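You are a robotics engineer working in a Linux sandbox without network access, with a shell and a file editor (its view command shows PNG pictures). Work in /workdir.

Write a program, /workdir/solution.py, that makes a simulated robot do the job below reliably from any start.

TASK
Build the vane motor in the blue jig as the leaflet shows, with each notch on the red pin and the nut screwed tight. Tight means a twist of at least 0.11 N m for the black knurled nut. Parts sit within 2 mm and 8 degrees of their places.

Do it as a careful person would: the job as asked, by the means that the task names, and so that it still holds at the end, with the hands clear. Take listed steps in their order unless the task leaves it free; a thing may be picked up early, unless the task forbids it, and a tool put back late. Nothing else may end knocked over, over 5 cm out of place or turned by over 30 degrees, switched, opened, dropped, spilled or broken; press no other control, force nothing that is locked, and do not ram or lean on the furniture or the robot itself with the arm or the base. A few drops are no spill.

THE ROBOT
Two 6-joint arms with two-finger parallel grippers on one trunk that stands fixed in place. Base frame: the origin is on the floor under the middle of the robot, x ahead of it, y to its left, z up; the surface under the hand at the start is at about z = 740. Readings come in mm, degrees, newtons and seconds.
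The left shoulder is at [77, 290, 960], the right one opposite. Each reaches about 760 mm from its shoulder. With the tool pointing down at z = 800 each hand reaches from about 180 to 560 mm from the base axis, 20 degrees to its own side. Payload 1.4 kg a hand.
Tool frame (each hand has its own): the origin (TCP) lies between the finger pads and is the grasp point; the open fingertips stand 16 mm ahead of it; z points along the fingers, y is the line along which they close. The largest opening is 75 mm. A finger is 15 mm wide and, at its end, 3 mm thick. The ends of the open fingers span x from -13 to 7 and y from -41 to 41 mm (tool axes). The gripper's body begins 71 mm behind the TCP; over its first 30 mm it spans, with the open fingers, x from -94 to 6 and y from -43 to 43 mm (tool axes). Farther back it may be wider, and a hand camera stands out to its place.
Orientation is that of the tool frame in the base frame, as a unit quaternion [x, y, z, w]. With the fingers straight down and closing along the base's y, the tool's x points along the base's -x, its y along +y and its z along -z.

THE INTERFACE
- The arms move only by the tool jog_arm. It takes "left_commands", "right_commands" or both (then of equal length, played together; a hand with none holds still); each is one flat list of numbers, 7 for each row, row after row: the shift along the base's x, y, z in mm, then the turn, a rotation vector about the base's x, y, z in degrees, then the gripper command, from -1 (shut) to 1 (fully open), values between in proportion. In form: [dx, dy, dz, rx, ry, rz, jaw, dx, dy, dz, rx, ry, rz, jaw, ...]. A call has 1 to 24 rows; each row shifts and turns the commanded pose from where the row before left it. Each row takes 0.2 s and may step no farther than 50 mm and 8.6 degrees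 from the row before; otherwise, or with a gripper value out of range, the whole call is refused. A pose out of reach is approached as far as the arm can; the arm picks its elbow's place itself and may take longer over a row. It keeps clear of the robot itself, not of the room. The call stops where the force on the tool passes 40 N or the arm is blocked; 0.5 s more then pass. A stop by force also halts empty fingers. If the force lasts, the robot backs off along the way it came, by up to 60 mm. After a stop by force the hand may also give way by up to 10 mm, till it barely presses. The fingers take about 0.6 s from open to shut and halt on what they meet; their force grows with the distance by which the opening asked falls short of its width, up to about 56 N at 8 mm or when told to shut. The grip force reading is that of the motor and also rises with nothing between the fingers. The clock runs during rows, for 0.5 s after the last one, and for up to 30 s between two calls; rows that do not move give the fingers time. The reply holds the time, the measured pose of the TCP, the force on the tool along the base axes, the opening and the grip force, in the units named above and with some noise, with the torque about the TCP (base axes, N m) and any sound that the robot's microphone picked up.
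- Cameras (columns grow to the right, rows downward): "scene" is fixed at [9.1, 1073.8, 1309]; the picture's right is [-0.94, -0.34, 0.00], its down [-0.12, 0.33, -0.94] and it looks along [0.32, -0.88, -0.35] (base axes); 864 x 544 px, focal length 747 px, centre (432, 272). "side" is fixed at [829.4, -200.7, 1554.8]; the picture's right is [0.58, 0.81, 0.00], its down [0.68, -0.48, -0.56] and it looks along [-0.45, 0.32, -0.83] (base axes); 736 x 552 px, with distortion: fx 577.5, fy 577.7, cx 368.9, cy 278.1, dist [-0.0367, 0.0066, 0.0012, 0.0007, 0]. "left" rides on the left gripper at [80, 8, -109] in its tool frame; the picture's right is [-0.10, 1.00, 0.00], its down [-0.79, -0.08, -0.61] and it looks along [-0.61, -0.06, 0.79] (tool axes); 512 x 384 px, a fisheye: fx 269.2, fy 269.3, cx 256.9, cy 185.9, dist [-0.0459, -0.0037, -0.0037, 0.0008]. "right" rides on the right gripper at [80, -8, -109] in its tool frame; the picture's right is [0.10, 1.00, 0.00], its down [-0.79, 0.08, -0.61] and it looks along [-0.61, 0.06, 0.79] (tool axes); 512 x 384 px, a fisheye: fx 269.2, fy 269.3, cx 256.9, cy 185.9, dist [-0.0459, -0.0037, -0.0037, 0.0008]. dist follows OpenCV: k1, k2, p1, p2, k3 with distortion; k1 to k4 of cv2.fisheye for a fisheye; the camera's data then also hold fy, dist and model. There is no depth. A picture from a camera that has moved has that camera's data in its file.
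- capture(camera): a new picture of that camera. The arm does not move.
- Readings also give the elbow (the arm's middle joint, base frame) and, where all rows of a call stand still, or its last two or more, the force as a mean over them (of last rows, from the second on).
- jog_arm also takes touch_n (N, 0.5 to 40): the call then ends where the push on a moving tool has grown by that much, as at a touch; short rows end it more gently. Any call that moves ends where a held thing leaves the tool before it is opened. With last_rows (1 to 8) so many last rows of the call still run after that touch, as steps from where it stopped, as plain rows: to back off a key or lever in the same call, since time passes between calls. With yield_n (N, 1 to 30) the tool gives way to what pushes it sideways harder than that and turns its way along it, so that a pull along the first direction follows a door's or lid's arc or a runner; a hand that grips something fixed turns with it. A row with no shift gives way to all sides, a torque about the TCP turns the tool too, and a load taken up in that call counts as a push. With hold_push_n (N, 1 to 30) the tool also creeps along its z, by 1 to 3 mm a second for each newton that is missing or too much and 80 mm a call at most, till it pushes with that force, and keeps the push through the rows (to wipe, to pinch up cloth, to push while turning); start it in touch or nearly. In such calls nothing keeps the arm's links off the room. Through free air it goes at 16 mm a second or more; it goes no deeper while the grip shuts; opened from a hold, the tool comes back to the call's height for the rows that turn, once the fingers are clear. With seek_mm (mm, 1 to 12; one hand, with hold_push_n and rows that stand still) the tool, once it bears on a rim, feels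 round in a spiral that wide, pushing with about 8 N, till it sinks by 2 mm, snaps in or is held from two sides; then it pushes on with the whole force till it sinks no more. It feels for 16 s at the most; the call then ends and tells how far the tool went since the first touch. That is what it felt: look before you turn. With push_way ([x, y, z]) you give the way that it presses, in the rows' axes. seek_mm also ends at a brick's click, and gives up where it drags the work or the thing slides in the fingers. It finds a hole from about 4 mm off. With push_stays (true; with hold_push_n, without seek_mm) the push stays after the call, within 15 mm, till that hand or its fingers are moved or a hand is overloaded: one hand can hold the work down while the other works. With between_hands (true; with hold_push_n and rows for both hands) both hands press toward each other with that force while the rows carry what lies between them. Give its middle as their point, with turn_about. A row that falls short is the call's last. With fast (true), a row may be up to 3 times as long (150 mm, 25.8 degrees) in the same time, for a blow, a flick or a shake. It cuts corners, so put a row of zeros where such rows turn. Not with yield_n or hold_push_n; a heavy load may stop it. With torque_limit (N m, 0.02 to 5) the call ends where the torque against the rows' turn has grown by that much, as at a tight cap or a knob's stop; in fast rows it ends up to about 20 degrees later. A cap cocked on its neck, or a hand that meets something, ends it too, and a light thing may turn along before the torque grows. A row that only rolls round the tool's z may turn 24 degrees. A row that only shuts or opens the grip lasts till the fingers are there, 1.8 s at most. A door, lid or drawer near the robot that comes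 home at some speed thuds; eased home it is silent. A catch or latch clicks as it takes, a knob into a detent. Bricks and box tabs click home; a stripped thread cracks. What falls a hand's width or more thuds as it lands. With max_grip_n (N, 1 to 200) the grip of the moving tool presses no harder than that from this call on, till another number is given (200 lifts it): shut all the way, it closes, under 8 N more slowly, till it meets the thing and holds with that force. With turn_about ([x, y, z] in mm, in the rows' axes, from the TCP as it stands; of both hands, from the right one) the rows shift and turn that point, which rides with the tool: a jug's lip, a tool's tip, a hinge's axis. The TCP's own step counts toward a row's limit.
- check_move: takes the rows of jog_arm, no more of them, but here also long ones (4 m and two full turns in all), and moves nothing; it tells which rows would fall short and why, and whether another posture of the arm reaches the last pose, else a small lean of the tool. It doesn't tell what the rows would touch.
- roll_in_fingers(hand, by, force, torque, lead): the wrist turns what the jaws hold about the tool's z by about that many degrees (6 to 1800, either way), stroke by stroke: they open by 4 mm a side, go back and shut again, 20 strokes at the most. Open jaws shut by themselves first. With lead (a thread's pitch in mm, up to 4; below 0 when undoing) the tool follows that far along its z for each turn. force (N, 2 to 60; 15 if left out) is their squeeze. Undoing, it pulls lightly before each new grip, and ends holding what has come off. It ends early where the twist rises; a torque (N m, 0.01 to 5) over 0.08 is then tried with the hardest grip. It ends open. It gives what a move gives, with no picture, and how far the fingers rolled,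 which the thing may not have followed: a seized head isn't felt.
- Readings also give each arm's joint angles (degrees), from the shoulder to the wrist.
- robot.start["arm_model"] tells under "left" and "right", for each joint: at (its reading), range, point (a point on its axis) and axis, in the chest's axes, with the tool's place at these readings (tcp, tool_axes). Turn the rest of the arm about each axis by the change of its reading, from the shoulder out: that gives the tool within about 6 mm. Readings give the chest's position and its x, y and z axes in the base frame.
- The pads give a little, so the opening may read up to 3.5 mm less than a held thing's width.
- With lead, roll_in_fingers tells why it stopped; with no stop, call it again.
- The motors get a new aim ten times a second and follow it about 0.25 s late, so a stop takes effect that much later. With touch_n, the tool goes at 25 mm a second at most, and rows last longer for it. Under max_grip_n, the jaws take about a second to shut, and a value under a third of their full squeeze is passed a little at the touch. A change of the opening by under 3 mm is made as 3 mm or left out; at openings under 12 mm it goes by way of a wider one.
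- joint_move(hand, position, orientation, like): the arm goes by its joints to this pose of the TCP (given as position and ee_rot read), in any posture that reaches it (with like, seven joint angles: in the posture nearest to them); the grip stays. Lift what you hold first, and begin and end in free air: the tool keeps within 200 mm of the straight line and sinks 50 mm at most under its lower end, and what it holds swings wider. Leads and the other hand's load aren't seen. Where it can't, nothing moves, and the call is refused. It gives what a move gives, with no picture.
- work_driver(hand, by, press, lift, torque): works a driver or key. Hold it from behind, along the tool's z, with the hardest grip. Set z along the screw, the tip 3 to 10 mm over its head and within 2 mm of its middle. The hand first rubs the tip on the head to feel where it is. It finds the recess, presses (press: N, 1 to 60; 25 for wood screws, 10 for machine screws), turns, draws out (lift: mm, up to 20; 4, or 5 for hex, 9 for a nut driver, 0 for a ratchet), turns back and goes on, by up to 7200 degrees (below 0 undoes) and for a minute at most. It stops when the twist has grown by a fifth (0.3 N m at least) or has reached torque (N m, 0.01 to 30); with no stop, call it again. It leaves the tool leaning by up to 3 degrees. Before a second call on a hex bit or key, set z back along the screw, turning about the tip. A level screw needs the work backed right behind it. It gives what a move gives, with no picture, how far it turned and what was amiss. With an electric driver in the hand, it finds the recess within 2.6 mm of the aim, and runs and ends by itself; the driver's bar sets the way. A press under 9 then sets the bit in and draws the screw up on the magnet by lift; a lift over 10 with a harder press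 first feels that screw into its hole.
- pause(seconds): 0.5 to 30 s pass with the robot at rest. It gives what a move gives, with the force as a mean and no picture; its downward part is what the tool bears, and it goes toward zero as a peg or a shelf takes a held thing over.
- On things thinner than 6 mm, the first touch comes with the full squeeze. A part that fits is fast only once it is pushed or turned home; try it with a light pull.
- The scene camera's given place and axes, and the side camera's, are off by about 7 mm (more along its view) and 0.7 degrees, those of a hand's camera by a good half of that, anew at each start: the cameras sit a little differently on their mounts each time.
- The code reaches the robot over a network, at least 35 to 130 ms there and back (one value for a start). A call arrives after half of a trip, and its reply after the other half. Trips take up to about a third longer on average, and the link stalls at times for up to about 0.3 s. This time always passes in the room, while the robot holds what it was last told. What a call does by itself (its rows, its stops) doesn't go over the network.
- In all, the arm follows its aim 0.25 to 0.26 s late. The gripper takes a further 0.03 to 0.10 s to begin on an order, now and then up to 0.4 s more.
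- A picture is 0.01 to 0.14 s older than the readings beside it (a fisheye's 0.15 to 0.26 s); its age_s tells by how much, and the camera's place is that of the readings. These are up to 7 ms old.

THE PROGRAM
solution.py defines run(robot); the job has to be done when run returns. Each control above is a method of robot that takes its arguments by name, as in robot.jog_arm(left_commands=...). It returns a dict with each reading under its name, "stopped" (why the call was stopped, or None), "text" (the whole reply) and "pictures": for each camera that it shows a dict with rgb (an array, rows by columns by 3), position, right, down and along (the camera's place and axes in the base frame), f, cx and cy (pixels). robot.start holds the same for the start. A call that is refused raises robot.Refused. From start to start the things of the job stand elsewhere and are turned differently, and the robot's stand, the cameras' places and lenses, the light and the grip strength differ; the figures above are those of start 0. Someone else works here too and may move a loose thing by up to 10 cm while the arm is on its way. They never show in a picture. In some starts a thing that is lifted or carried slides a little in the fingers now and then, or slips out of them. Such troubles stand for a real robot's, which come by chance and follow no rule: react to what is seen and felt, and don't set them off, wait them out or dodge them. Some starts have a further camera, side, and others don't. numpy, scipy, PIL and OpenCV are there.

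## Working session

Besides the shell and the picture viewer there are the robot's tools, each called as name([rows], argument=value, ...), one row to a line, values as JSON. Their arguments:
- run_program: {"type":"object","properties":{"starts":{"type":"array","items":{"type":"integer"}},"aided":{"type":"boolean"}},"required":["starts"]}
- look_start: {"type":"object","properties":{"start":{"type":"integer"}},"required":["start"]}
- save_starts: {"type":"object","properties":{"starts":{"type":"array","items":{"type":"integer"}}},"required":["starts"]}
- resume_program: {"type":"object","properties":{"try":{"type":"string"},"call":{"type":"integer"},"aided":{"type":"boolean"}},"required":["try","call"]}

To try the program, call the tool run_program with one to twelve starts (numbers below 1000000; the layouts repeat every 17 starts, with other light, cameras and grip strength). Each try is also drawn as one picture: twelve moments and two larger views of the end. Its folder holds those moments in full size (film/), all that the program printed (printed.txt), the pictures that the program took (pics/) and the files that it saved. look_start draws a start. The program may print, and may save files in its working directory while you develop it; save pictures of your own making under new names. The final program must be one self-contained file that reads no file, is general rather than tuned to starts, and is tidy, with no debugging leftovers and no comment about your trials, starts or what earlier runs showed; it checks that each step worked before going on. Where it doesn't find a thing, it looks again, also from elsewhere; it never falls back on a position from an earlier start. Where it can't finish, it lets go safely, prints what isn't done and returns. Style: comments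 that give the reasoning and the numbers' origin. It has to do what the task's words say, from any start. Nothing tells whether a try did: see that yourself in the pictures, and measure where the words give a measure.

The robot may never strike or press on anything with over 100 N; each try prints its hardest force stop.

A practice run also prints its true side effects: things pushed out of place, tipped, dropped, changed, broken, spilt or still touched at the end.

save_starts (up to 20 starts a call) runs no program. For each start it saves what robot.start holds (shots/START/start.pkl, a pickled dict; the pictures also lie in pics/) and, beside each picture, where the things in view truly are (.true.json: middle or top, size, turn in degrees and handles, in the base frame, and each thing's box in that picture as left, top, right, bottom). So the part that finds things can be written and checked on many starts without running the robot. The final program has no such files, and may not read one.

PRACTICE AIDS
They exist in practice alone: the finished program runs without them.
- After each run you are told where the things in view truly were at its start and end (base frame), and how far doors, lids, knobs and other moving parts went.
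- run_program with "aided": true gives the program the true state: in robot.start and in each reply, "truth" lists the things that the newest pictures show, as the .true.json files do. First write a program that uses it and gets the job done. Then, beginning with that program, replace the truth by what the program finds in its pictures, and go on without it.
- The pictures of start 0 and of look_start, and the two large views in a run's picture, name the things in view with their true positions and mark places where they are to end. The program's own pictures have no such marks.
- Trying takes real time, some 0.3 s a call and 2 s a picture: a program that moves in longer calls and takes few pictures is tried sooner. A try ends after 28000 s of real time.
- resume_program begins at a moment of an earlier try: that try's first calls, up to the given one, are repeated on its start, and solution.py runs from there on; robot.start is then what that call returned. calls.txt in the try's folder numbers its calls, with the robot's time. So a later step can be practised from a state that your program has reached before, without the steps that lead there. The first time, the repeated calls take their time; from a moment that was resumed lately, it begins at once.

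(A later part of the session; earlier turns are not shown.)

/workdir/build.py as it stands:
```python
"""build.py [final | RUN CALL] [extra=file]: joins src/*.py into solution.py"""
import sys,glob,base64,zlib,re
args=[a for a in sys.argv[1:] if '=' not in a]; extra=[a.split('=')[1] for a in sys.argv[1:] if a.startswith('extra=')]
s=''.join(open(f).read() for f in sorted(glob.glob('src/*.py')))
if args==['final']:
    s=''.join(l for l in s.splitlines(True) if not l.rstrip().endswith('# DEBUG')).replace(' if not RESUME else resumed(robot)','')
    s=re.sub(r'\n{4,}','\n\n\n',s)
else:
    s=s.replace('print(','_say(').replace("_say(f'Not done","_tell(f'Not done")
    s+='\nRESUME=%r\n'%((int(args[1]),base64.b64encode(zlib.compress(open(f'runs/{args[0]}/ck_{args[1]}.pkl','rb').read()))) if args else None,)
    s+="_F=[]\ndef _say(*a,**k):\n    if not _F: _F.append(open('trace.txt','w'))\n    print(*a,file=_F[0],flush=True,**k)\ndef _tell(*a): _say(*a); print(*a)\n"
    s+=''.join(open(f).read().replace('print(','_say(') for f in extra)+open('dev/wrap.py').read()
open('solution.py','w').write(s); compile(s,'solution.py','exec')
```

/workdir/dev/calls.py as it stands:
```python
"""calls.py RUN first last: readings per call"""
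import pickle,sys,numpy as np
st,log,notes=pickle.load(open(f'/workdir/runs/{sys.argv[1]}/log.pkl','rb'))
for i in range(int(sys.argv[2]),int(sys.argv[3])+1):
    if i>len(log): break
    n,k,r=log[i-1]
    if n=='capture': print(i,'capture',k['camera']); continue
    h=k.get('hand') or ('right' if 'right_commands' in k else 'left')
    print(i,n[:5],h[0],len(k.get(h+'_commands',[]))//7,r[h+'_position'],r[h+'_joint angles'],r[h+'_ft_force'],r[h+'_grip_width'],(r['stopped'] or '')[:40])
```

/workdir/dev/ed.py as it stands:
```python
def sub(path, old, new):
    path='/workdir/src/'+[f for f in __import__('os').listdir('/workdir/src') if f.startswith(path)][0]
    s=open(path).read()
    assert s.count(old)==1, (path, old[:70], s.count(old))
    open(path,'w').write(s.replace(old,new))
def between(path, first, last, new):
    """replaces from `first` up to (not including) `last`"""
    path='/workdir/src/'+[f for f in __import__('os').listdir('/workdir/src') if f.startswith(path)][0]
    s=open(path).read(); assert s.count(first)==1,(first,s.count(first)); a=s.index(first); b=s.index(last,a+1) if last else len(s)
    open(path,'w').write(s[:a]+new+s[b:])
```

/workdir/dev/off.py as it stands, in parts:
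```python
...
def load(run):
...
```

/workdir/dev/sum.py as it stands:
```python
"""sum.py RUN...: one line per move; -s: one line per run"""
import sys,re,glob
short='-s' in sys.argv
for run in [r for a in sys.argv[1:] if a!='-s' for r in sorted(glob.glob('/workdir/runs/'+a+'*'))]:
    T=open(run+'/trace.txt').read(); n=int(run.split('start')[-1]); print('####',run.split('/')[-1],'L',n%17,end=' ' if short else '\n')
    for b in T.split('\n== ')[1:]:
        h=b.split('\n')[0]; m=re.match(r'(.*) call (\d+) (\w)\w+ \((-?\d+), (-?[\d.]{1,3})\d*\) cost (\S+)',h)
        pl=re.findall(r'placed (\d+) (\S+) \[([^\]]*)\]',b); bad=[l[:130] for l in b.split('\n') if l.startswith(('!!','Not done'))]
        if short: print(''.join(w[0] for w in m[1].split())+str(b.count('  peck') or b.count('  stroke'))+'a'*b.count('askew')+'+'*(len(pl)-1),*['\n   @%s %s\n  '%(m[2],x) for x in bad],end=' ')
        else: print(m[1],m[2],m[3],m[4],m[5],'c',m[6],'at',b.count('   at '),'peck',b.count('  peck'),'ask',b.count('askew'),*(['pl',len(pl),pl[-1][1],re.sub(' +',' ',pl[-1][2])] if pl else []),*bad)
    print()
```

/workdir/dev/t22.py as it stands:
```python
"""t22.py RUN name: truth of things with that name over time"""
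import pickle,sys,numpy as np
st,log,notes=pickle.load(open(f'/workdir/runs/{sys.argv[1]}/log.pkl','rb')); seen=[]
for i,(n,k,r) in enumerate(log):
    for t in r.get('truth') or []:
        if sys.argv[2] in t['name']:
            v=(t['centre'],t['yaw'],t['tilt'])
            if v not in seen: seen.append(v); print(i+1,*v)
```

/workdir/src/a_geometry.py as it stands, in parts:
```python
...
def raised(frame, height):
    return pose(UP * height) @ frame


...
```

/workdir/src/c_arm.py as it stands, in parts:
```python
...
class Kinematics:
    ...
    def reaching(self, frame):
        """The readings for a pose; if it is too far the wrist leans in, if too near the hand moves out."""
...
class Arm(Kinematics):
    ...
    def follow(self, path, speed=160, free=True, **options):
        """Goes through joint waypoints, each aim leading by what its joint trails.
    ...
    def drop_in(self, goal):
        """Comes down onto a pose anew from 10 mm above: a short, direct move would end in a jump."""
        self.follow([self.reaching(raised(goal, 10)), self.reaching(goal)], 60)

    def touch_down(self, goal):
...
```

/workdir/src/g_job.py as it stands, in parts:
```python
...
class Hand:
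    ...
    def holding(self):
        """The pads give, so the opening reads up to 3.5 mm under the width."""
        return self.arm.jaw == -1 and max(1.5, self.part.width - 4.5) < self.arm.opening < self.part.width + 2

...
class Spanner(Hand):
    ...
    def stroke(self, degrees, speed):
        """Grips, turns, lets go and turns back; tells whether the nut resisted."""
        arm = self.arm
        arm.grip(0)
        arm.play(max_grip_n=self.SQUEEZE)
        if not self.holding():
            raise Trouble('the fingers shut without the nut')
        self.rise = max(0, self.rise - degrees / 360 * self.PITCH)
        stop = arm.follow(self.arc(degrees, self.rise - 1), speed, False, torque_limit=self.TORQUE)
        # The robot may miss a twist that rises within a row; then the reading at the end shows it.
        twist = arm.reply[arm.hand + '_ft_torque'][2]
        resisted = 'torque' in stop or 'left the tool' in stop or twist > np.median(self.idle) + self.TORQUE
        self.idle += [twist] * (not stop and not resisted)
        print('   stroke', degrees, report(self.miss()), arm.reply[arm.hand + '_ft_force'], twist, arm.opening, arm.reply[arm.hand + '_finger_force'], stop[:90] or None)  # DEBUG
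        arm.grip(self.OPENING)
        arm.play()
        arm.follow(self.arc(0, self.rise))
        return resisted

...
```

```bash
cd /workdir && python3 dev/calls.py 029_start165 352 398 | grep -v capture | cut -c1-130; python3 - <<'E'
import pickle,numpy as np
np.set_printoptions(suppress=True,linewidth=200)
st,log,notes=pickle.load(open('/workdir/runs/029_start165/log.pkl','rb'))
for n in notes:
    if n[0]=='follow' and 352<n[1]<399: print(n[1],'step',np.degrees(n[2][:4]).round(1),'miss',np.degrees(n[3][:4]).round(2),'bias',np.degrees(n[4][:4]).round(2),'trail',np.degrees(n[5][:4]).round(2),n[6])
E
```

```text
352 jog_a l 5 [552.2, 143.3, 852.0] [15.2, 59.3, 0.0, 44.1, 76.3, 96.5, 111.2] [3.2, -1.1, 0.9] 50.4 
353 jog_a l 5 [551.9, 143.6, 852.0] [15.2, 59.2, 0.0, 44.3, 76.3, 96.5, 111.2] [-3.7, 1.9, -0.6] 50.4 
354 jog_a l 3 [552.2, 143.4, 851.6] [15.2, 59.1, 0.0, 44.6, 75.9, 96.5, 111.2] [3.9, -1.2, 0.0] 25.5 
355 jog_a l 24 [552.9, 146.9, 850.8] [19.0, 64.5, 0.0, 34.3, 74.6, 82.4, -59.9] [9.6, -3.1, 1.4] 25.5 
356 jog_a l 7 [553.4, 146.7, 850.4] [19.3, 62.5, 0.0, 38.3, 75.8, 81.5, -84.4] [7.9, -1.4, -0.1] 25.5 
357 jog_a l 3 [554.0, 148.8, 851.8] [19.1, 62.3, 0.0, 38.3, 75.9, 81.5, -84.4] [-1.8, 1.2, -2.6] 50.4 
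358 jog_a l 24 [552.9, 143.7, 852.1] [14.9, 61.3, 0.0, 40.3, 74.7, 96.6, 85.8] [5.0, -1.8, 0.2] 50.4 
359 jog_a l 7 [552.8, 143.0, 851.6] [15.3, 60.0, 0.0, 43.1, 76.9, 96.6, 111.1] [7.5, -1.8, 0.4] 50.4 
361 pause l 0 [552.8, 143.0, 851.6] [15.3, 59.9, 0.0, 43.1, 76.9, 96.6, 111.1] [6.7, -2.1, 0.7] 50.4 
363 jog_a l 6 [550.2, 144.0, 844.1] [15.3, 59.6, 0.0, 45.4, 75.4, 96.8, 111.2] [7.3, -1.3, 0.2] 50.4 
364 jog_a l 3 [551.1, 145.4, 845.4] [15.1, 59.3, 0.0, 45.7, 75.1, 96.8, 111.1] [3.7, -1.3, 0.4] 25.6 
365 jog_a l 24 [553.5, 143.7, 844.7] [19.2, 65.5, 0.0, 33.7, 74.3, 82.1, -59.9] [6.8, -0.8, -0.6] 25.6 
366 jog_a l 7 [552.8, 144.0, 844.5] [19.5, 62.7, 0.0, 39.2, 74.8, 81.1, -84.6] [8.2, -2.3, -1.4] 25.6 
367 jog_a l 3 [557.9, 143.8, 855.5] [19.3, 63.3, 0.0, 35.5, 76.9, 81.1, -84.6] [-4.0, 2.2, -0.6] 49.8 
368 jog_a l 24 [550.4, 142.9, 853.3] [15.2, 60.5, 0.0, 41.6, 74.3, 97.0, 86.2] [-6.7, 1.0, -1.8] 49.8 
369 jog_a l 7 [552.0, 141.2, 851.8] [15.5, 58.6, 0.0, 45.7, 75.0, 96.6, 111.2] [10.5, -2.6, 0.3] 49.8 
371 pause l 0 [551.7, 141.6, 851.3] [15.4, 58.6, 0.0, 45.7, 75.0, 96.6, 111.2] [6.1, -0.9, -0.4] 49.8 
373 pause l 0 [551.7, 141.6, 851.4] [15.4, 58.6, 0.0, 45.7, 75.0, 96.6, 111.2] [6.7, -1.3, -0.2] 49.8 
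375 jog_a l 5 [554.0, 142.6, 856.0] [15.3, 59.1, 0.0, 43.8, 76.3, 96.6, 111.2] [-2.1, 1.3, 0.2] 49.8 
376 jog_a l 5 [554.8, 142.7, 854.8] [15.3, 59.4, 0.0, 43.5, 76.3, 96.6, 111.2] [2.8, -1.1, 1.3] 49.8 
377 jog_a l 5 [553.9, 143.4, 852.1] [15.2, 59.5, 0.0, 43.7, 76.2, 96.6, 111.2] [7.9, -1.7, 1.5] 49.8 
378 jog_a l 3 [555.2, 143.1, 856.7] [15.1, 58.6, 0.0, 44.5, 75.6, 96.4, 111.1] [0.5, 0.9, 0.1] 0.0 stopped in row 3 (left hand): t
379 joint l 0 [554.7, 142.7, 856.4] [15.2, 58.6, 0.0, 44.6, 75.5, 96.4, 111.1] [-1.2, -0.6, -0.3] 0.0 
380 jog_a l 9 [561.2, 141.2, 891.3] [15.2, 59.6, 0.0, 35.0, 82.4, 96.4, 111.2] [-7.9, 2.0, -2.4] 35.0 
381 jog_a l 7 [551.2, 142.0, 858.1] [15.4, 61.0, 0.0, 39.5, 80.2, 96.5, 111.5] [2.4, -0.8, 1.1] 50.0 
383 pause l 0 [551.2, 142.0, 858.0] [15.4, 61.0, 0.0, 39.6, 80.2, 96.5, 111.5] [2.0, -0.2, 0.8] 50.0 
385 pause l 0 [551.1, 142.0, 857.9] [15.4, 61.0, 0.0, 39.6, 80.2, 96.5, 111.5] [2.2, -0.9, 0.4] 50.0 
387 pause l 0 [551.1, 142.0, 857.9] [15.4, 61.0, 0.0, 39.6, 80.2, 96.5, 111.5] [1.5, 0.3, 0.6] 50.0 
389 jog_a l 5 [552.8, 143.4, 847.4] [15.3, 60.9, 0.0, 42.2, 77.5, 96.7, 111.3] [7.4, -1.4, -0.2] 50.0 
391 pause l 0 [552.7, 143.4, 847.4] [15.3, 60.9, 0.0, 42.2, 77.5, 96.7, 111.3] [9.0, -2.5, 0.5] 50.0 
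393 jog_a l 3 [553.4, 143.3, 853.4] [15.2, 60.7, 0.0, 41.2, 78.4, 96.5, 111.4] [4.0, -1.7, 0.0] 0.0 
394 jog_a l 10 [567.2, 139.5, 898.4] [15.2, 59.7, 0.0, 33.4, 82.3, 96.5, 111.5] [-5.6, 1.8, -2.8] 35.0 
395 jog_a l 8 [553.3, 143.2, 859.2] [15.2, 61.2, 0.0, 39.0, 80.2, 96.5, 111.2] [-2.8, 0.8, 0.0] 50.0 
397 pause l 0 [553.3, 143.2, 859.1] [15.2, 61.2, 0.0, 39.0, 80.2, 96.5, 111.2] [-3.4, 0.5, 0.5] 50.0 
353 step [ 0.  -0.1  2.4 -2.4] miss [ 0.09  1.23 -1.21  0.64] bias [-0.05 -0.51 -0.44  0.37] trail [0.21 1.06 0.4  0.22] True
356 step [ 0.1 -0.8  1.5  0.6] miss [ 0.29  0.05  1.37 -1.21] bias [-0.05 -0.51 -0.44  0.37] trail [0.21 1.06 0.4  0.22] False
359 step [ 0.1 -0.7  1.3  0.7] miss [ 0.02  0.52  0.18 -0.17] bias [-0.05 -0.51 -0.4   0.33] trail [0.21 1.06 0.44 0.22] True
363 step [ 0.  -0.   2.3 -2.3] miss [ 0.16  0.27 -0.96  0.52] bias [-0.05 -0.51 -0.52  0.44] trail [0.21 1.06 0.32 0.22] True
366 step [ 0.1 -0.8  1.4  0.6] miss [ 0.31 -0.82  1.94 -1.33] bias [-0.05 -0.51 -0.52  0.44] trail [0.21 1.06 0.32 0.22] False
369 step [ 0.1 -0.7  1.3  0.7] miss [-0.01  1.29 -1.09  0.77] bias [-0.05 -0.51 -0.63  0.55] trail [0.21 1.06 0.3  0.34] True
375 step [ 0.  -0.1  2.4 -2.3] miss [ 0.07  1.48 -0.44  0.3 ] bias [-0.05 -0.51 -0.72  0.61] trail [0.21 1.06 0.3  0.28] True
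376 step [ 0.  -0.1  2.4 -2.3] miss [ 0.1   1.17 -0.14  0.3 ] bias [-0.05 -0.51 -0.75  0.67] trail [0.21 1.06 0.3  0.22] True
377 step [ 0.  -0.1  2.4 -2.3] miss [ 0.15  1.01 -0.39  0.4 ] bias [-0.05 -0.51 -0.82  0.75] trail [0.21 1.06 0.3  0.22] True
380 step [-0.   0.8 -5.   4.2] miss [0.02 0.1  0.77 0.92] bias [-0.05 -0.51 -0.82  0.75] trail [0.21 1.06 0.3  0.22] False
381 step [ 0.1  0.8  2.5 -1.5] miss [-0.03 -0.36  1.36 -1.23] bias [-0.05 -0.51 -0.71  0.64] trail [0.21 1.06 0.41 0.34] True
389 step [-0.  -0.3  3.6 -3.6] miss [ 0.1  -0.2   1.07 -0.92] bias [-0.05 -0.51 -0.6   0.52] trail [0.21 1.06 0.53 0.45] True
394 step [-0.  -0.2 -3.1  2.8] miss [-0.    1.35  0.37  2.71] bias [-0.05 -0.51 -0.6   0.52] trail [0.21 1.06 0.53 0.45] False
395 step [-0.   0.8  1.7 -0.7] miss [-0.05 -0.07  1.06 -0.84] bias [-0.05 -0.51 -0.48  0.41] trail [0.21 1.06 0.64 0.57] True
```

```bash
cd /workdir && python3 - <<'E'
exec(open('dev/ed.py').read())
sub('c',"""        self.follow([self.reaching(raised(goal, 10)), self.reaching(goal)], 60)
""","""        for rise in (10, 0):
            self.follow([self.reaching(raised(goal, rise))], 60)
""")
sub('g',"""        self.idle += [twist] * (not stop and not resisted)
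""","""        self.idle += [twist] * (not stop and not resisted)
        resisted &= self.holding()  # fingers that have slid off the top tell nothing
""")
E
cat > dev/acc.py <<'E'
"""acc.py RUN: errors after drop_ins and the like"""
import sys,glob,re,numpy as np
for a in sys.argv[1:]:
    at=[];n=0;ask=0;peck=0;runs=0;nut=[]
    for run in sorted(glob.glob('/workdir/runs/'+a+'*')):
        T=open(run+'/trace.txt').read(); runs+=1
        at+=[list(map(float,m.split())) for m in re.findall(r'   at \[([^\]]*)\]',T)]; n+=T.count('gripped'); ask+=T.count('askew'); peck+=T.count('  peck')
        nut+=[float(h.split()[2])-float(r) for r,h in re.findall(r'  nut \d+ \S+ (\S+) hand \[([^\]]*)\]',T)]
    print(a,'runs',runs,'grips',n,'looks per grip %.2f'%(len(at)/max(n,1)),'askew',ask,'pecks',peck,'nut hand z',np.percentile(nut,[5,50,95]).round(1) if nut else '')
E
python3 dev/acc.py 025 026 028 029; python3 build.py
```

```text
025 runs 4 grips 52 looks per grip 2.08 askew 27 pecks 79 nut hand z [-5.8 -0.8  3.6]
026 runs 6 grips 54 looks per grip 1.67 askew 5 pecks 96 nut hand z [-5.  -0.6  2.6]
028 runs 4 grips 33 looks per grip 1.82 askew 2 pecks 40 nut hand z [-3.4 -0.8  1.4]
029 runs 6 grips 60 looks per grip 1.48 askew 1 pecks 59 nut hand z [-3.2 -0.6  5.3]
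```

run_program(starts=[169,191,182,170,175,177,178,180], aided=true)

```text
start 169: the program ran to its end; ended at 900 s after 455 calls; force stops 0; side effects: none; picture: runs/030_start169/film.png
truly, at the start (base frame, mm): ball bearing middle [471.0, 80.0, 744.0], turned -60.0 degrees; bronze end plate middle [257.0, 227.0, 745.0], turned -89.0 degrees; ball bearing middle [226.0, 4.0, 744.0], turned -119.0 degrees; bronze end plate middle [341.0, 296.0, 745.0], turned 99.0 degrees; dark motor cylinder middle [476.0, 163.0, 752.0], turned -170.0 degrees; slotted rotor middle [393.0, -97.0, 778.0], turned 179.0 degrees; fibre vane middle [403.0, -14.0, 755.0], turned -81.0 degrees; fibre vane middle [369.0, -19.0, 755.0], turned -81.0 degrees; fibre vane middle [336.0, -24.0, 755.0], turned -81.0 degrees; fibre vane middle [302.0, -29.0, 755.0], turned -81.0 degrees; black knurled nut middle [276.0, 113.0, 748.0], turned 69.0 degrees; nylon parts holder middle [381.0, -17.0, 756.0], turned 99.0 degrees; leaflet middle [635.0, 98.0, 873.0], turned -94.0 degrees; fine P400 sanding disc middle [490.0, 423.0, 761.0], turned 115.0 degrees
truly, at the end (base frame, mm): ball bearing middle [400.0, 150.0, 765.0], turned 120.0 degrees; bronze end plate middle [400.0, 150.0, 769.0], turned -90.0 degrees; ball bearing middle [400.0, 150.0, 807.0], turned 50.0 degrees; bronze end plate middle [400.0, 150.0, 803.0], turned -91.0 degrees; dark motor cylinder middle [399.0, 150.0, 786.0], turned -90.0 degrees; slotted rotor middle [400.0, 150.0, 786.0], turned -4.0 degrees; fibre vane middle [401.0, 165.0, 785.0], turned 85.0 degrees; fibre vane middle [414.0, 149.0, 785.0], turned -4.0 degrees; fibre vane middle [399.0, 135.0, 785.0], turned -94.0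 degrees; fibre vane middle [383.0, 152.0, 785.0], turned -4.0 degrees; black knurled nut middle [400.0, 150.0, 819.0], turned 155.0 degrees; yellow-taped bundle middle [85.0, -430.0, 758.0], turned -179.0 degrees; fine P400 sanding disc middle [490.0, 423.0, 761.0], turned 115.0 degrees; red-taped bundle middle [15.0, -430.0, 758.0], turned -180.0 degrees; blue tray middle [320.0, 622.0, 771.0], turned -90.0 degrees; nylon parts holder middle [380.0, -17.0, 756.0], turned 99.0 degrees
calls 455 cpu 120

start 191: the program ran to its end; ended at 731 s after 365 calls; force stops 0; side effects: none; picture: runs/030_start191/film.png
truly, at the start (base frame, mm): ball bearing middle [433.0, 141.0, 744.0], turned -159.0 degrees; bronze end plate middle [339.0, 217.0, 745.0], turned -75.0 degrees; ball bearing middle [319.0, -101.0, 744.0], turned 79.0 degrees; bronze end plate middle [438.0, 221.0, 745.0], turned -95.0 degrees; dark motor cylinder middle [193.0, 15.0, 752.0], turned -112.0 degrees; slotted rotor middle [246.0, 108.0, 778.0], turned -23.0 degrees; fibre vane middle [369.0, -33.0, 755.0], turned -97.0 degrees; fibre vane middle [335.0, -28.0, 755.0], turned -97.0 degrees; fibre vane middle [301.0, -24.0, 755.0], turned -97.0 degrees; fibre vane middle [267.0, -20.0, 755.0], turned -97.0 degrees; black knurled nut middle [256.0, -117.0, 748.0], turned -57.0 degrees; nylon parts holder middle [347.0, -30.0, 756.0], turned 83.0 degrees; blue tray middle [270.0, 572.0, 771.0], turned -90.0 degrees; fine P400 sanding disc middle [440.0, 373.0, 761.0], turned 115.0 degrees; wooden bar holder middle [453.0, 572.0, 768.0], turned -90.0 degrees; leaflet middle [597.0, 3.0, 873.0], turned -91.0 degrees
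truly, at the end (base frame, mm): ball bearing middle [350.0, 100.0, 765.0], turned -164.0 degrees; bronze end plate middle [350.0, 100.0, 769.0], turned -90.0 degrees; ball bearing middle [350.0, 100.0, 807.0], turned 173.0 degrees; bronze end plate middle [350.0, 100.0, 803.0], turned -90.0 degrees; dark motor cylinder middle [350.0, 100.0, 786.0], turned -91.0 degrees; slotted rotor middle [350.0, 100.0, 786.0], turned -4.0 degrees; fibre vane middle [364.0, 99.0, 785.0], turned -4.0 degrees; fibre vane middle [349.0, 85.0, 785.0], turned -94.0 degrees; fibre vane middle [335.0, 102.0, 785.0], turned -3.0 degrees; fibre vane middle [351.0, 115.0, 785.0], turned -95.0 degrees; black knurled nut middle [350.0, 100.0, 819.0], turned 30.0 degrees; fine P400 sanding disc middle [440.0, 373.0, 761.0], turned 115.0 degrees; blue tray middle [270.0, 572.0, 771.0], turned -90.0 degrees; yellow-taped bundle middle [35.0, -480.0, 758.0], turned -179.0 degrees; wooden bar holder middle [453.0, 572.0, 768.0], turned -90.0 degrees; medium P240 sanding disc middle [585.0, 369.0, 761.0], turned 95.0 degrees
calls 365 cpu 107

start 182: the program ran to its end; ended at 290 s after 137 calls; force stops 0; side effects: none; picture: runs/030_start182/film.png
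truly, at the start (base frame, mm): ball bearing middle [390.0, 91.0, 744.0], turned 92.0 degrees; bronze end plate middle [449.0, 272.0, 745.0], turned -91.0 degrees; ball bearing middle [396.0, -88.0, 744.0], turned -131.0 degrees; bronze end plate middle [444.0, 162.0, 745.0], turned 116.0 degrees; dark motor cylinder middle [628.0, 179.0, 752.0], turned 109.0 degrees; slotted rotor middle [485.0, -170.0, 778.0], turned -29.0 degrees; fibre vane middle [493.0, 14.0, 755.0], turned -85.0 degrees; fibre vane middle [459.0, 11.0, 755.0], turned -85.0 degrees; fibre vane middle [425.0, 8.0, 755.0], turned -85.0 degrees; fibre vane middle [391.0, 5.0, 755.0], turned -85.0 degrees; black knurled nut middle [639.0, 29.0, 748.0], turned 23.0 degrees; yellow-taped bundle middle [235.0, -430.0, 758.0], turned -179.0 degrees; red-taped bundle middle [165.0, -430.0, 758.0], turned -180.0 degrees; blue-taped bundle middle [95.0, -430.0, 758.0], turned 179.0 degrees; nylon parts holder middle [471.0, 12.0, 756.0], turned 95.0 degrees; brown tube carton left top flap middle [-50.0, -447.0, 748.0], turned to 0.0 degrees (shut 90.0, open 0.0)
truly, at the end (base frame, mm): ball bearing middle [550.0, 150.0, 765.0], turned -177.0 degrees; bronze end plate middle [550.0, 149.0, 769.0], turned -90.0 degrees; ball bearing middle [396.0, -88.0, 744.0], turned -131.0 degrees; bronze end plate middle [444.0, 162.0, 745.0], turned 116.0 degrees; dark motor cylinder middle [628.0, 179.0, 752.0], turned 109.0 degrees; slotted rotor middle [430.0, -216.0, 760.0], turned -46.0 degrees; fibre vane middle [493.0, 14.0, 755.0], turned -85.0 degrees; fibre vane middle [459.0, 11.0, 755.0], turned -85.0 degrees; fibre vane middle [425.0, 8.0, 755.0], turned -85.0 degrees; fibre vane middle [391.0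, 5.0, 755.0], turned -85.0 degrees; black knurled nut middle [639.0, 29.0, 748.0], turned 23.0 degrees; yellow-taped bundle middle [235.0, -430.0, 758.0], turned -179.0 degrees; red-taped bundle middle [165.0, -430.0, 758.0], turned -180.0 degrees; blue-taped bundle middle [95.0, -430.0, 758.0], turned 179.0 degrees; brown tube carton left top flap middle [-50.0, -447.0, 748.0], turned to 0.0 degrees (shut 90.0, open 0.0); blue tray middle [470.0, 622.0, 771.0], turned -90.0 degrees
truly, parts that move: brown tube carton left top flap turns from 90 (shut) to 0 (open) degrees: 0 at the start, 0 to 0 on the way, 0 at the end; brown tube carton front bottom flap turns from 90 (shut) to 0 (open) degrees: 0 at the start, 0 to 0 on the way, 0 at the end
Not done: fit the rotor, fit the cylinder, fit the vane, fit the vane, fit the vane, fit the vane, fit the upper plate, fit the bearing, fit the nut, tighten the nut. Stopped because the rotor is not in sight.
calls 137 cpu 67

start 170: the program ran to its end; ended at 1054 s after 532 calls; force stops 0; side effects: none; picture: runs/030_start170/film.png
truly, at the start (base frame, mm): ball bearing middle [503.0, -141.0, 744.0], turned -51.0 degrees; bronze end plate middle [451.0, 224.0, 745.0], turned -91.0 degrees; ball bearing middle [331.0, -7.0, 744.0], turned 112.0 degrees; bronze end plate middle [552.0, 177.0, 745.0], turned -141.0 degrees; dark motor cylinder middle [399.0, 75.0, 752.0], turned 69.0 degrees; slotted rotor middle [322.0, 137.0, 778.0], turned -178.0 degrees; fibre vane middle [543.0, -56.0, 755.0], turned -102.0 degrees; fibre vane middle [510.0, -49.0, 755.0], turned -102.0 degrees; fibre vane middle [477.0, -42.0, 755.0], turned -102.0 degrees; fibre vane middle [443.0, -35.0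, 755.0], turned -102.0 degrees; black knurled nut middle [581.0, -177.0, 748.0], turned 7.0 degrees; nylon parts holder middle [522.0, -52.0, 756.0], turned 78.0 degrees; yellow-taped bundle middle [185.0, -480.0, 758.0], turned -179.0 degrees; fine P400 sanding disc middle [590.0, 373.0, 761.0], turned 115.0 degrees; red-taped bundle middle [115.0, -480.0, 758.0], turned -180.0 degrees
truly, at the end (base frame, mm): ball bearing middle [500.0, 100.0, 807.0], turned 39.0 degrees; bronze end plate middle [500.0, 100.0, 769.0], turned -90.0 degrees; ball bearing middle [500.0, 100.0, 765.0], turned -157.0 degrees; bronze end plate middle [500.0, 100.0, 803.0], turned -89.0 degrees; dark motor cylinder middle [500.0, 100.0, 786.0], turned -90.0 degrees; slotted rotor middle [500.0, 100.0, 786.0], turned -94.0 degrees; fibre vane middle [499.0, 85.0, 785.0], turned -94.0 degrees; fibre vane middle [484.0, 101.0, 785.0], turned 176.0 degrees; fibre vane middle [501.0, 115.0, 785.0], turned -93.0 degrees; fibre vane middle [515.0, 99.0, 785.0], turned -3.0 degrees; black knurled nut middle [500.0, 100.0, 819.0], turned 88.0 degrees; yellow-taped bundle middle [185.0, -480.0, 758.0], turned -179.0 degrees; red-taped bundle middle [115.0, -480.0, 758.0], turned -180.0 degrees; blue-taped bundle middle [45.0, -480.0, 758.0], turned 179.0 degrees; blue tray middle [420.0, 572.0, 771.0], turned -90.0 degrees; fine P400 sanding disc middle [590.0, 373.0, 761.0], turned 115.0 degrees
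calls 532 cpu 126

start 175: the program ran to its end; ended at 831 s after 392 calls; force stops 0; side effects: none; picture: runs/030_start175/film.png
truly, at the start (base frame, mm): ball bearing middle [287.0, -116.0, 744.0], turned -13.0 degrees; bronze end plate middle [238.0, 113.0, 745.0], turned -105.0 degrees; ball bearing middle [279.0, -53.0, 744.0], turned 36.0 degrees; bronze end plate middle [324.0, 98.0, 745.0], turned 91.0 degrees; dark motor cylinder middle [466.0, 198.0, 752.0], turned 36.0 degrees; slotted rotor middle [459.0, -118.0, 778.0], turned -125.0 degrees; fibre vane middle [454.0, -12.0, 755.0], turned -76.0 degrees; fibre vane middle [421.0, -20.0, 755.0], turned -76.0 degrees; fibre vane middle [389.0, -28.0, 755.0], turned -76.0 degrees; fibre vane middle [356.0, -37.0, 755.0], turned -76.0 degrees; black knurled nut middle [421.0, -213.0, 748.0], turned -34.0 degrees; nylon parts holder middle [433.0, -17.0, 756.0], turned 104.0 degrees; fine P400 sanding disc middle [490.0, 373.0, 761.0], turned 115.0 degrees; leaflet middle [651.0, -18.0, 873.0], turned -89.0 degrees
truly, at the end (base frame, mm): ball bearing middle [400.0, 100.0, 807.0], turned 80.0 degrees; bronze end plate middle [400.0, 100.0, 769.0], turned -89.0 degrees; ball bearing middle [400.0, 100.0, 765.0], turned 127.0 degrees; bronze end plate middle [400.0, 100.0, 803.0], turned -90.0 degrees; dark motor cylinder middle [401.0, 100.0, 786.0], turned -90.0 degrees; slotted rotor middle [400.0, 100.0, 786.0], turned -94.0 degrees; fibre vane middle [384.0, 101.0, 785.0], turned -4.0 degrees; fibre vane middle [415.0, 99.0, 785.0], turned -4.0 degrees; fibre vane middle [399.0, 85.0, 785.0], turned -94.0 degrees; fibre vane middle [401.0, 115.0, 785.0], turned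 86.0 degrees; black knurled nut middle [400.0, 100.0, 819.0], turned 54.0 degrees; fine P400 sanding disc middle [490.0, 373.0, 761.0], turned 115.0 degrees; yellow-taped bundle middle [85.0, -480.0, 758.0], turned -179.0 degrees; blue tray middle [320.0, 572.0, 771.0], turned -90.0 degrees; wooden bar holder middle [503.0, 572.0, 768.0], turned -90.0 degrees; medium P240 sanding disc middle [635.0, 369.0, 761.0], turned 95.0 degrees
calls 392 cpu 101

start 177: the program ran to its end; ended at 789 s after 397 calls; force stops 0; side effects: none; picture: runs/030_start177/film.png
truly, at the start (base frame, mm): ball bearing middle [544.0, 148.0, 744.0], turned -94.0 degrees; bronze end plate middle [439.0, 205.0, 745.0], turned -78.0 degrees; ball bearing middle [372.0, 25.0, 744.0], turned -138.0 degrees; bronze end plate middle [540.0, 62.0, 745.0], turned 125.0 degrees; dark motor cylinder middle [273.0, 35.0, 752.0], turned -19.0 degrees; slotted rotor middle [362.0, 47.0, 778.0], turned 122.0 degrees; fibre vane middle [477.0, -74.0, 755.0], turned -102.0 degrees; fibre vane middle [444.0, -67.0, 755.0], turned -102.0 degrees; fibre vane middle [411.0, -60.0, 755.0], turned -102.0 degrees; fibre vane middle [377.0, -53.0, 755.0], turned -102.0 degrees; black knurled nut middle [387.0, -198.0, 748.0], turned 153.0 degrees; yellow-taped bundle middle [135.0, -480.0, 758.0], turned -179.0 degrees; red-taped bundle middle [65.0, -480.0, 758.0], turned -180.0 degrees; blue-taped bundle middle [-5.0, -480.0, 758.0], turned 179.0 degrees; nylon parts holder middle [456.0, -70.0, 756.0], turned 78.0 degrees; fine P400 sanding disc middle [540.0, 373.0, 761.0], turned 115.0 degrees
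truly, at the end (base frame, mm): ball bearing middle [450.0, 100.0, 765.0], turned -102.0 degrees; bronze end plate middle [450.0, 100.0, 769.0], turned -90.0 degrees; ball bearing middle [450.0, 100.0, 807.0], turned -46.0 degrees; bronze end plate middle [450.0, 100.0, 803.0], turned -90.0 degrees; dark motor cylinder middle [450.0, 100.0, 786.0], turned -90.0 degrees; slotted rotor middle [450.0, 100.0, 786.0], turned 176.0 degrees; fibre vane middle [448.0, 81.0, 785.0], turned -93.0 degrees; fibre vane middle [433.0, 101.0, 785.0], turned 176.0 degrees; fibre vane middle [464.0, 99.0, 785.0], turned -4.0 degrees; fibre vane middle [451.0, 115.0, 785.0], turned 86.0 degrees; black knurled nut middle [450.0, 100.0, 819.0], turned -120.0 degrees; yellow-taped bundle middle [135.0, -480.0, 758.0], turned -179.0 degrees; red-taped bundle middle [65.0, -480.0, 758.0], turned -180.0 degrees; blue tray middle [370.0, 572.0, 771.0], turned -90.0 degrees; fine P400 sanding disc middle [540.0, 373.0, 761.0], turned 115.0 degrees; blue-taped bundle middle [-5.0, -480.0, 758.0], turned 179.0 degrees
calls 397 cpu 124

start 178: the program ran to its end; ended at 666 s after 388 calls; force stops 0; side effects: none; picture: runs/030_start178/film.png
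truly, at the start (base frame, mm): ball bearing middle [529.0, -197.0, 744.0], turned 69.0 degrees; bronze end plate middle [341.0, 217.0, 745.0], turned -70.0 degrees; ball bearing middle [411.0, 204.0, 744.0], turned -179.0 degrees; bronze end plate middle [493.0, 234.0, 745.0], turned 22.0 degrees; dark motor cylinder middle [537.0, 84.0, 752.0], turned 71.0 degrees; slotted rotor middle [319.0, 99.0, 778.0], turned 39.0 degrees; fibre vane middle [502.0, -41.0, 755.0], turned -106.0 degrees; fibre vane middle [469.0, -32.0, 755.0], turned -106.0 degrees; fibre vane middle [436.0, -23.0, 755.0], turned -106.0 degrees; fibre vane middle [403.0, -13.0, 755.0], turned -106.0 degrees; black knurled nut middle [307.0, -111.0, 748.0], turned 176.0 degrees; nylon parts holder middle [480.0, -35.0, 756.0], turned 74.0 degrees; fine P400 sanding disc middle [540.0, 373.0, 761.0], turned 115.0 degrees; leaflet middle [694.0, 56.0, 873.0], turned -90.0 degrees; yellow-taped bundle middle [135.0, -480.0, 758.0], turned -179.0 degrees
truly, at the end (base frame, mm): ball bearing middle [449.0, 100.0, 807.0], turned 157.0 degrees; bronze end plate middle [450.0, 100.0, 769.0], turned -90.0 degrees; ball bearing middle [450.0, 100.0, 765.0], turned 34.0 degrees; bronze end plate middle [449.0, 100.0, 803.0], turned -90.0 degrees; dark motor cylinder middle [450.0, 100.0, 786.0], turned -90.0 degrees; slotted rotor middle [450.0, 100.0, 786.0], turned 90.0 degrees; fibre vane middle [434.0, 100.0, 785.0], turned 180.0 degrees; fibre vane middle [465.0, 100.0, 785.0], turned 180.0 degrees; fibre vane middle [449.0, 86.0, 785.0], turned 90.0 degrees; fibre vane middle [450.0, 115.0, 785.0], turned 90.0 degrees; black knurled nut middle [449.0, 100.0, 819.0], turned 164.0 degrees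; yellow-taped bundle middle [135.0, -480.0, 758.0], turned -179.0 degrees; red-taped bundle middle [65.0, -480.0, 758.0], turned -180.0 degrees; blue tray middle [370.0, 572.0, 771.0], turned -90.0 degrees; fine P400 sanding disc middle [540.0, 373.0, 761.0], turned 115.0 degrees; wooden bar holder middle [553.0, 572.0, 768.0], turned -90.0 degrees
Not done: tighten the nut. Stopped because the fingers shut without the nut.
calls 388 cpu 107

start 180: the program ran to its end; ended at 1084 s after 639 calls; force stops 0; side effects: none; picture: runs/030_start180/film.png
truly, at the start (base frame, mm): ball bearing middle [366.0, -233.0, 744.0], turned 49.0 degrees; bronze end plate middle [357.0, 114.0, 745.0], turned -83.0 degrees; ball bearing middle [585.0, -80.0, 744.0], turned -138.0 degrees; bronze end plate middle [562.0, 148.0, 745.0], turned 40.0 degrees; dark motor cylinder middle [421.0, -5.0, 752.0], turned -96.0 degrees; slotted rotor middle [561.0, -187.0, 778.0], turned -176.0 degrees; fibre vane middle [442.0, -122.0, 755.0], turned -81.0 degrees; fibre vane middle [408.0, -127.0, 755.0], turned -81.0 degrees; fibre vane middle [375.0, -133.0, 755.0], turned -81.0 degrees; fibre vane middle [341.0, -138.0, 755.0], turned -81.0 degrees; black knurled nut middle [312.0, -35.0, 748.0], turned -88.0 degrees; blue tray middle [420.0, 472.0, 771.0], turned -90.0 degrees; nylon parts holder middle [420.0, -125.0, 756.0], turned 99.0 degrees; wooden bar holder middle [603.0, 472.0, 768.0], turned -90.0 degrees; fine P400 sanding disc middle [590.0, 273.0, 761.0], turned 115.0 degrees
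truly, at the end (base frame, mm): ball bearing middle [500.0, 0.0, 765.0], turned 8.0 degrees; bronze end plate middle [500.0, 0.0, 769.0], turned -90.0 degrees; ball bearing middle [500.0, 0.0, 807.0], turned -161.0 degrees; bronze end plate middle [500.0, 0.0, 803.0], turned -88.0 degrees; dark motor cylinder middle [500.0, 0.0, 786.0], turned -89.0 degrees; slotted rotor middle [500.0, 0.0, 786.0], turned -94.0 degrees; fibre vane middle [499.0, -16.0, 785.0], turned -93.0 degrees; fibre vane middle [515.0, -1.0, 785.0], turned 177.0 degrees; fibre vane middle [485.0, 1.0, 785.0], turned -4.0 degrees; fibre vane middle [501.0, 15.0, 785.0], turned -94.0 degrees; black knurled nut middle [500.0, 0.0, 819.0], turned 28.0 degrees; blue tray middle [420.0, 472.0, 771.0], turned -90.0 degrees; yellow-taped bundle middle [185.0, -580.0, 758.0], turned -179.0 degrees; red-taped bundle middle [115.0, -580.0, 758.0], turned -180.0 degrees; nylon parts holder middle [419.0, -125.0, 756.0], turned 99.0 degrees; blue-taped bundle middle [45.0, -580.0, 758.0], turned 179.0 degrees
calls 639 cpu 137
```

```bash
cd /workdir; python3 dev/sum.py -s 030; python3 dev/acc.py 030; python3 dev/moves.py 030; python3 dev/t22.py 030_start182 rotor; grep -A14 '== rotor' runs/030_start182/trace.txt | cut -c1-160;  grep -A30 '== spanner' runs/030_start178/trace.txt | grep -v '   jig' | cut -c1-170
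```

```text
#### 030_start169 L 16 b0 
   @40 !! the bearing is not where it was
   b1 lp23a 
   @73 !! the lower plate does not go in
   lp1 r2 c1 v4 v1 v1 v1 up0 
   @283 !! STOP call 293 stopped in row 7 (left hand): the held thing left the tool; the comman []
   
   @283 !! the left arm fell short: stopped in row 7 (left hand): the held thing left the tool; the commanded pose is now the measured one
   up1 b0 b1 n1 s13 
#### 030_start170 L 0 b1 lp0 
   @54 !! the lower plate is not where it was
   lp1 r1 c0 
   @103 !! STOP call 112 stopped in row 7 (left hand): the held thing left the tool; the comman []
   
   @103 !! the left arm fell short: stopped in row 7 (left hand): the held thing left the tool; the commanded pose is now the measured one
   c1 v1+ v1+ v6a v1 up1 b0 b1 n0 
   @342 !! STOP call 358 stopped in row 5 (right hand): the held thing left the tool; the comma []
   
   @342 !! the right arm fell short: stopped in row 5 (right hand): the held thing left the tool; the commanded pose is now the measured o
   n1 s14 
#### 030_start175 L 5 b1 lp2a r1 c1 v1 v1+ v1 v1 up0 up1 b1 n1 s13 
#### 030_start177 L 7 b1 lp1 r1 c1 v1+ v1 v1 v1 up0 up0 up0 up1 b1 n1 s13 
#### 030_start178 L 8 b1 lp1 r1 c1 v1 v1 v1 v2 up1 b1 n1a+++ 
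   @243 !! the nut does not lie home
   n0 
   @277 !! the fingers shut without the nut
   n1+++ 
   @292 !! the nut does not lie home
   n2aa+ s0 
   @348 !! the fingers shut without the nut
   
   @348 !! the fingers shut without the nut
   
   @348 !! the fingers shut without the nut
   
   @348 !! the fingers shut without the nut
   
   @348 !! the fingers shut without the nut
   
   @348 Not done: tighten the nut. Stopped because the fingers shut without the nut.
   
#### 030_start180 L 10 b3aa lp9aaa 
   @78 !! adrift 91 [ 1.5  0.9 14.5 -0.5 -0.9 -0.1] [ 26.  64.  37.  77.  81. 106.]
   
   @78 !! the lower plate has swung round in the fingers
   lp0 lp1 r1 c0 c1 v1 v1 v2+ v3+ up0 up0 up1 b1 n1a+ s19 
#### 030_start182 L 12 b1 lp1 r0 
   @76 !! the rotor is not where it was
   
   @76 Not done: fit the rotor, fit the cylinder, fit the vane, fit the vane, fit the vane, fit the vane, fit the upper plate, fit the be
   
#### 030_start191 L 4 b1 lp1 r1 c0 c0 c1 v1 v1 v1 v1+ up1 b1 n1 s13 
030 runs 8 grips 93 looks per grip 1.40 askew 12 pecks 130 nut hand z [-3.4 -0.2  1.6]
030_start169 455 (44, 'bearing', 30, [489.0, 104.0, 744.0], 0, 'hand', 58)
030_start170 532 (57, 'plate', 94, [362.0, 195.0, 745.0], 180, 'hand', 96)
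030_start175 392
030_start177 397
030_start178 388
030_start180 639
1 [485.0, -170.0, 778.0] -29.0 0
78 [430.0, -216.0, 760.0] -46.0 90
== rotor call 76 right (0, 1.0) cost 3.2 at [ 490. -165.] to [400.  76. 740.] yaws [-4, -66]
   drift 0.7 48
   drift 0.4 48
   check rotor 190 0.06 [-12.1   1.3  -0.   -0.    0.   71.9] z 740.0 notch 0.0
!! the rotor is not where it was
    rotor [367. -26.] 0.39 [(np.float64(0.31), 42), (np.float64(0.18), 20)] 0.13
    rotor [440.5 -33.5] 0.37 [(np.float64(0.34), -7), (np.float64(0.32), 64)] 0.2
    rotor [401.5 -36.5] 0.29 [(np.float64(0.28), 37), (np.float64(0.28), 80)] 0.07
    rotor [565.  25.] 0.32 [(np.float64(0.38), 51), (np.float64(0.46), 73)] 0.23
    rotor [610.  131.5] 0.3 [(np.float64(0.32), 40), (np.float64(0.33), 10)] 0.12
    rotor [368.5 -26. ] 0.26 [(np.float64(0.14), 2), (np.float64(0.31), 40)] -0.01
    rotor [565.  25.] 0.28 [(np.float64(0.38), 51), (np.float64(0.46), 73)] 0.2
    rotor [608.5 130. ] 0.23 [(np.float64(0.33), 40), (np.float64(0.33), 84)] 0.06
    rotor [ 215.5 -132.5] 0.22 [(np.float64(0.5), 10), (np.float64(0.33), 70)] 0.14
    rotor [590.5 181. ] 0.26 [(np.float64(0.46), 50), (np.float64(0.39), 39)] 0.19
== spanner call 348 left (0, 1.0) cost 0 sweep 200
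  nut 110 0.45 5.2 hand [2.9 1.2 6.2 0.  0.1 0.1] [(819.0, 153.0)]
!! the fingers shut without the nut
  nut 111 0.34 4.7 hand [ 1.2  2.3  4.2  0.4 -0.4 -0.1] [(819.0, 165.0)]
!! the fingers shut without the nut
  nut 111 0.39 4.6 hand [ 0.6  1.1  3.4  0.3 -0.1  0. ] [(819.0, 166.0)]
!! the fingers shut without the nut
  nut 110 0.39 4.8 hand [ 0.5  1.1  4.4  0.3  0.1 -0.2] [(819.0, 166.0)]
!! the fingers shut without the nut
  nut 110 0.39 4.8 hand [ 0.2  0.5  4.7  0.2  0.  -0.3] [(819.0, 164.0)]
!! the fingers shut without the nut
  nut 111 0.4 4.7 hand [-0.5 -0.1  5.1 -0.1 -0.1 -0.3] [(819.0, 164.0)]
Not done: tighten the nut. Stopped because the fingers shut without the nut.Traceback (most recent call last):
  File "/workdir/dev/moves.py", line 8, in <module>
    prev=st['truth']; known=[(t['name'],np.array(t['centre']),t['yaw']) for t in prev]; out=[]; near=[]
                                                              ~^^^^^^^
KeyError: 'yaw'
```

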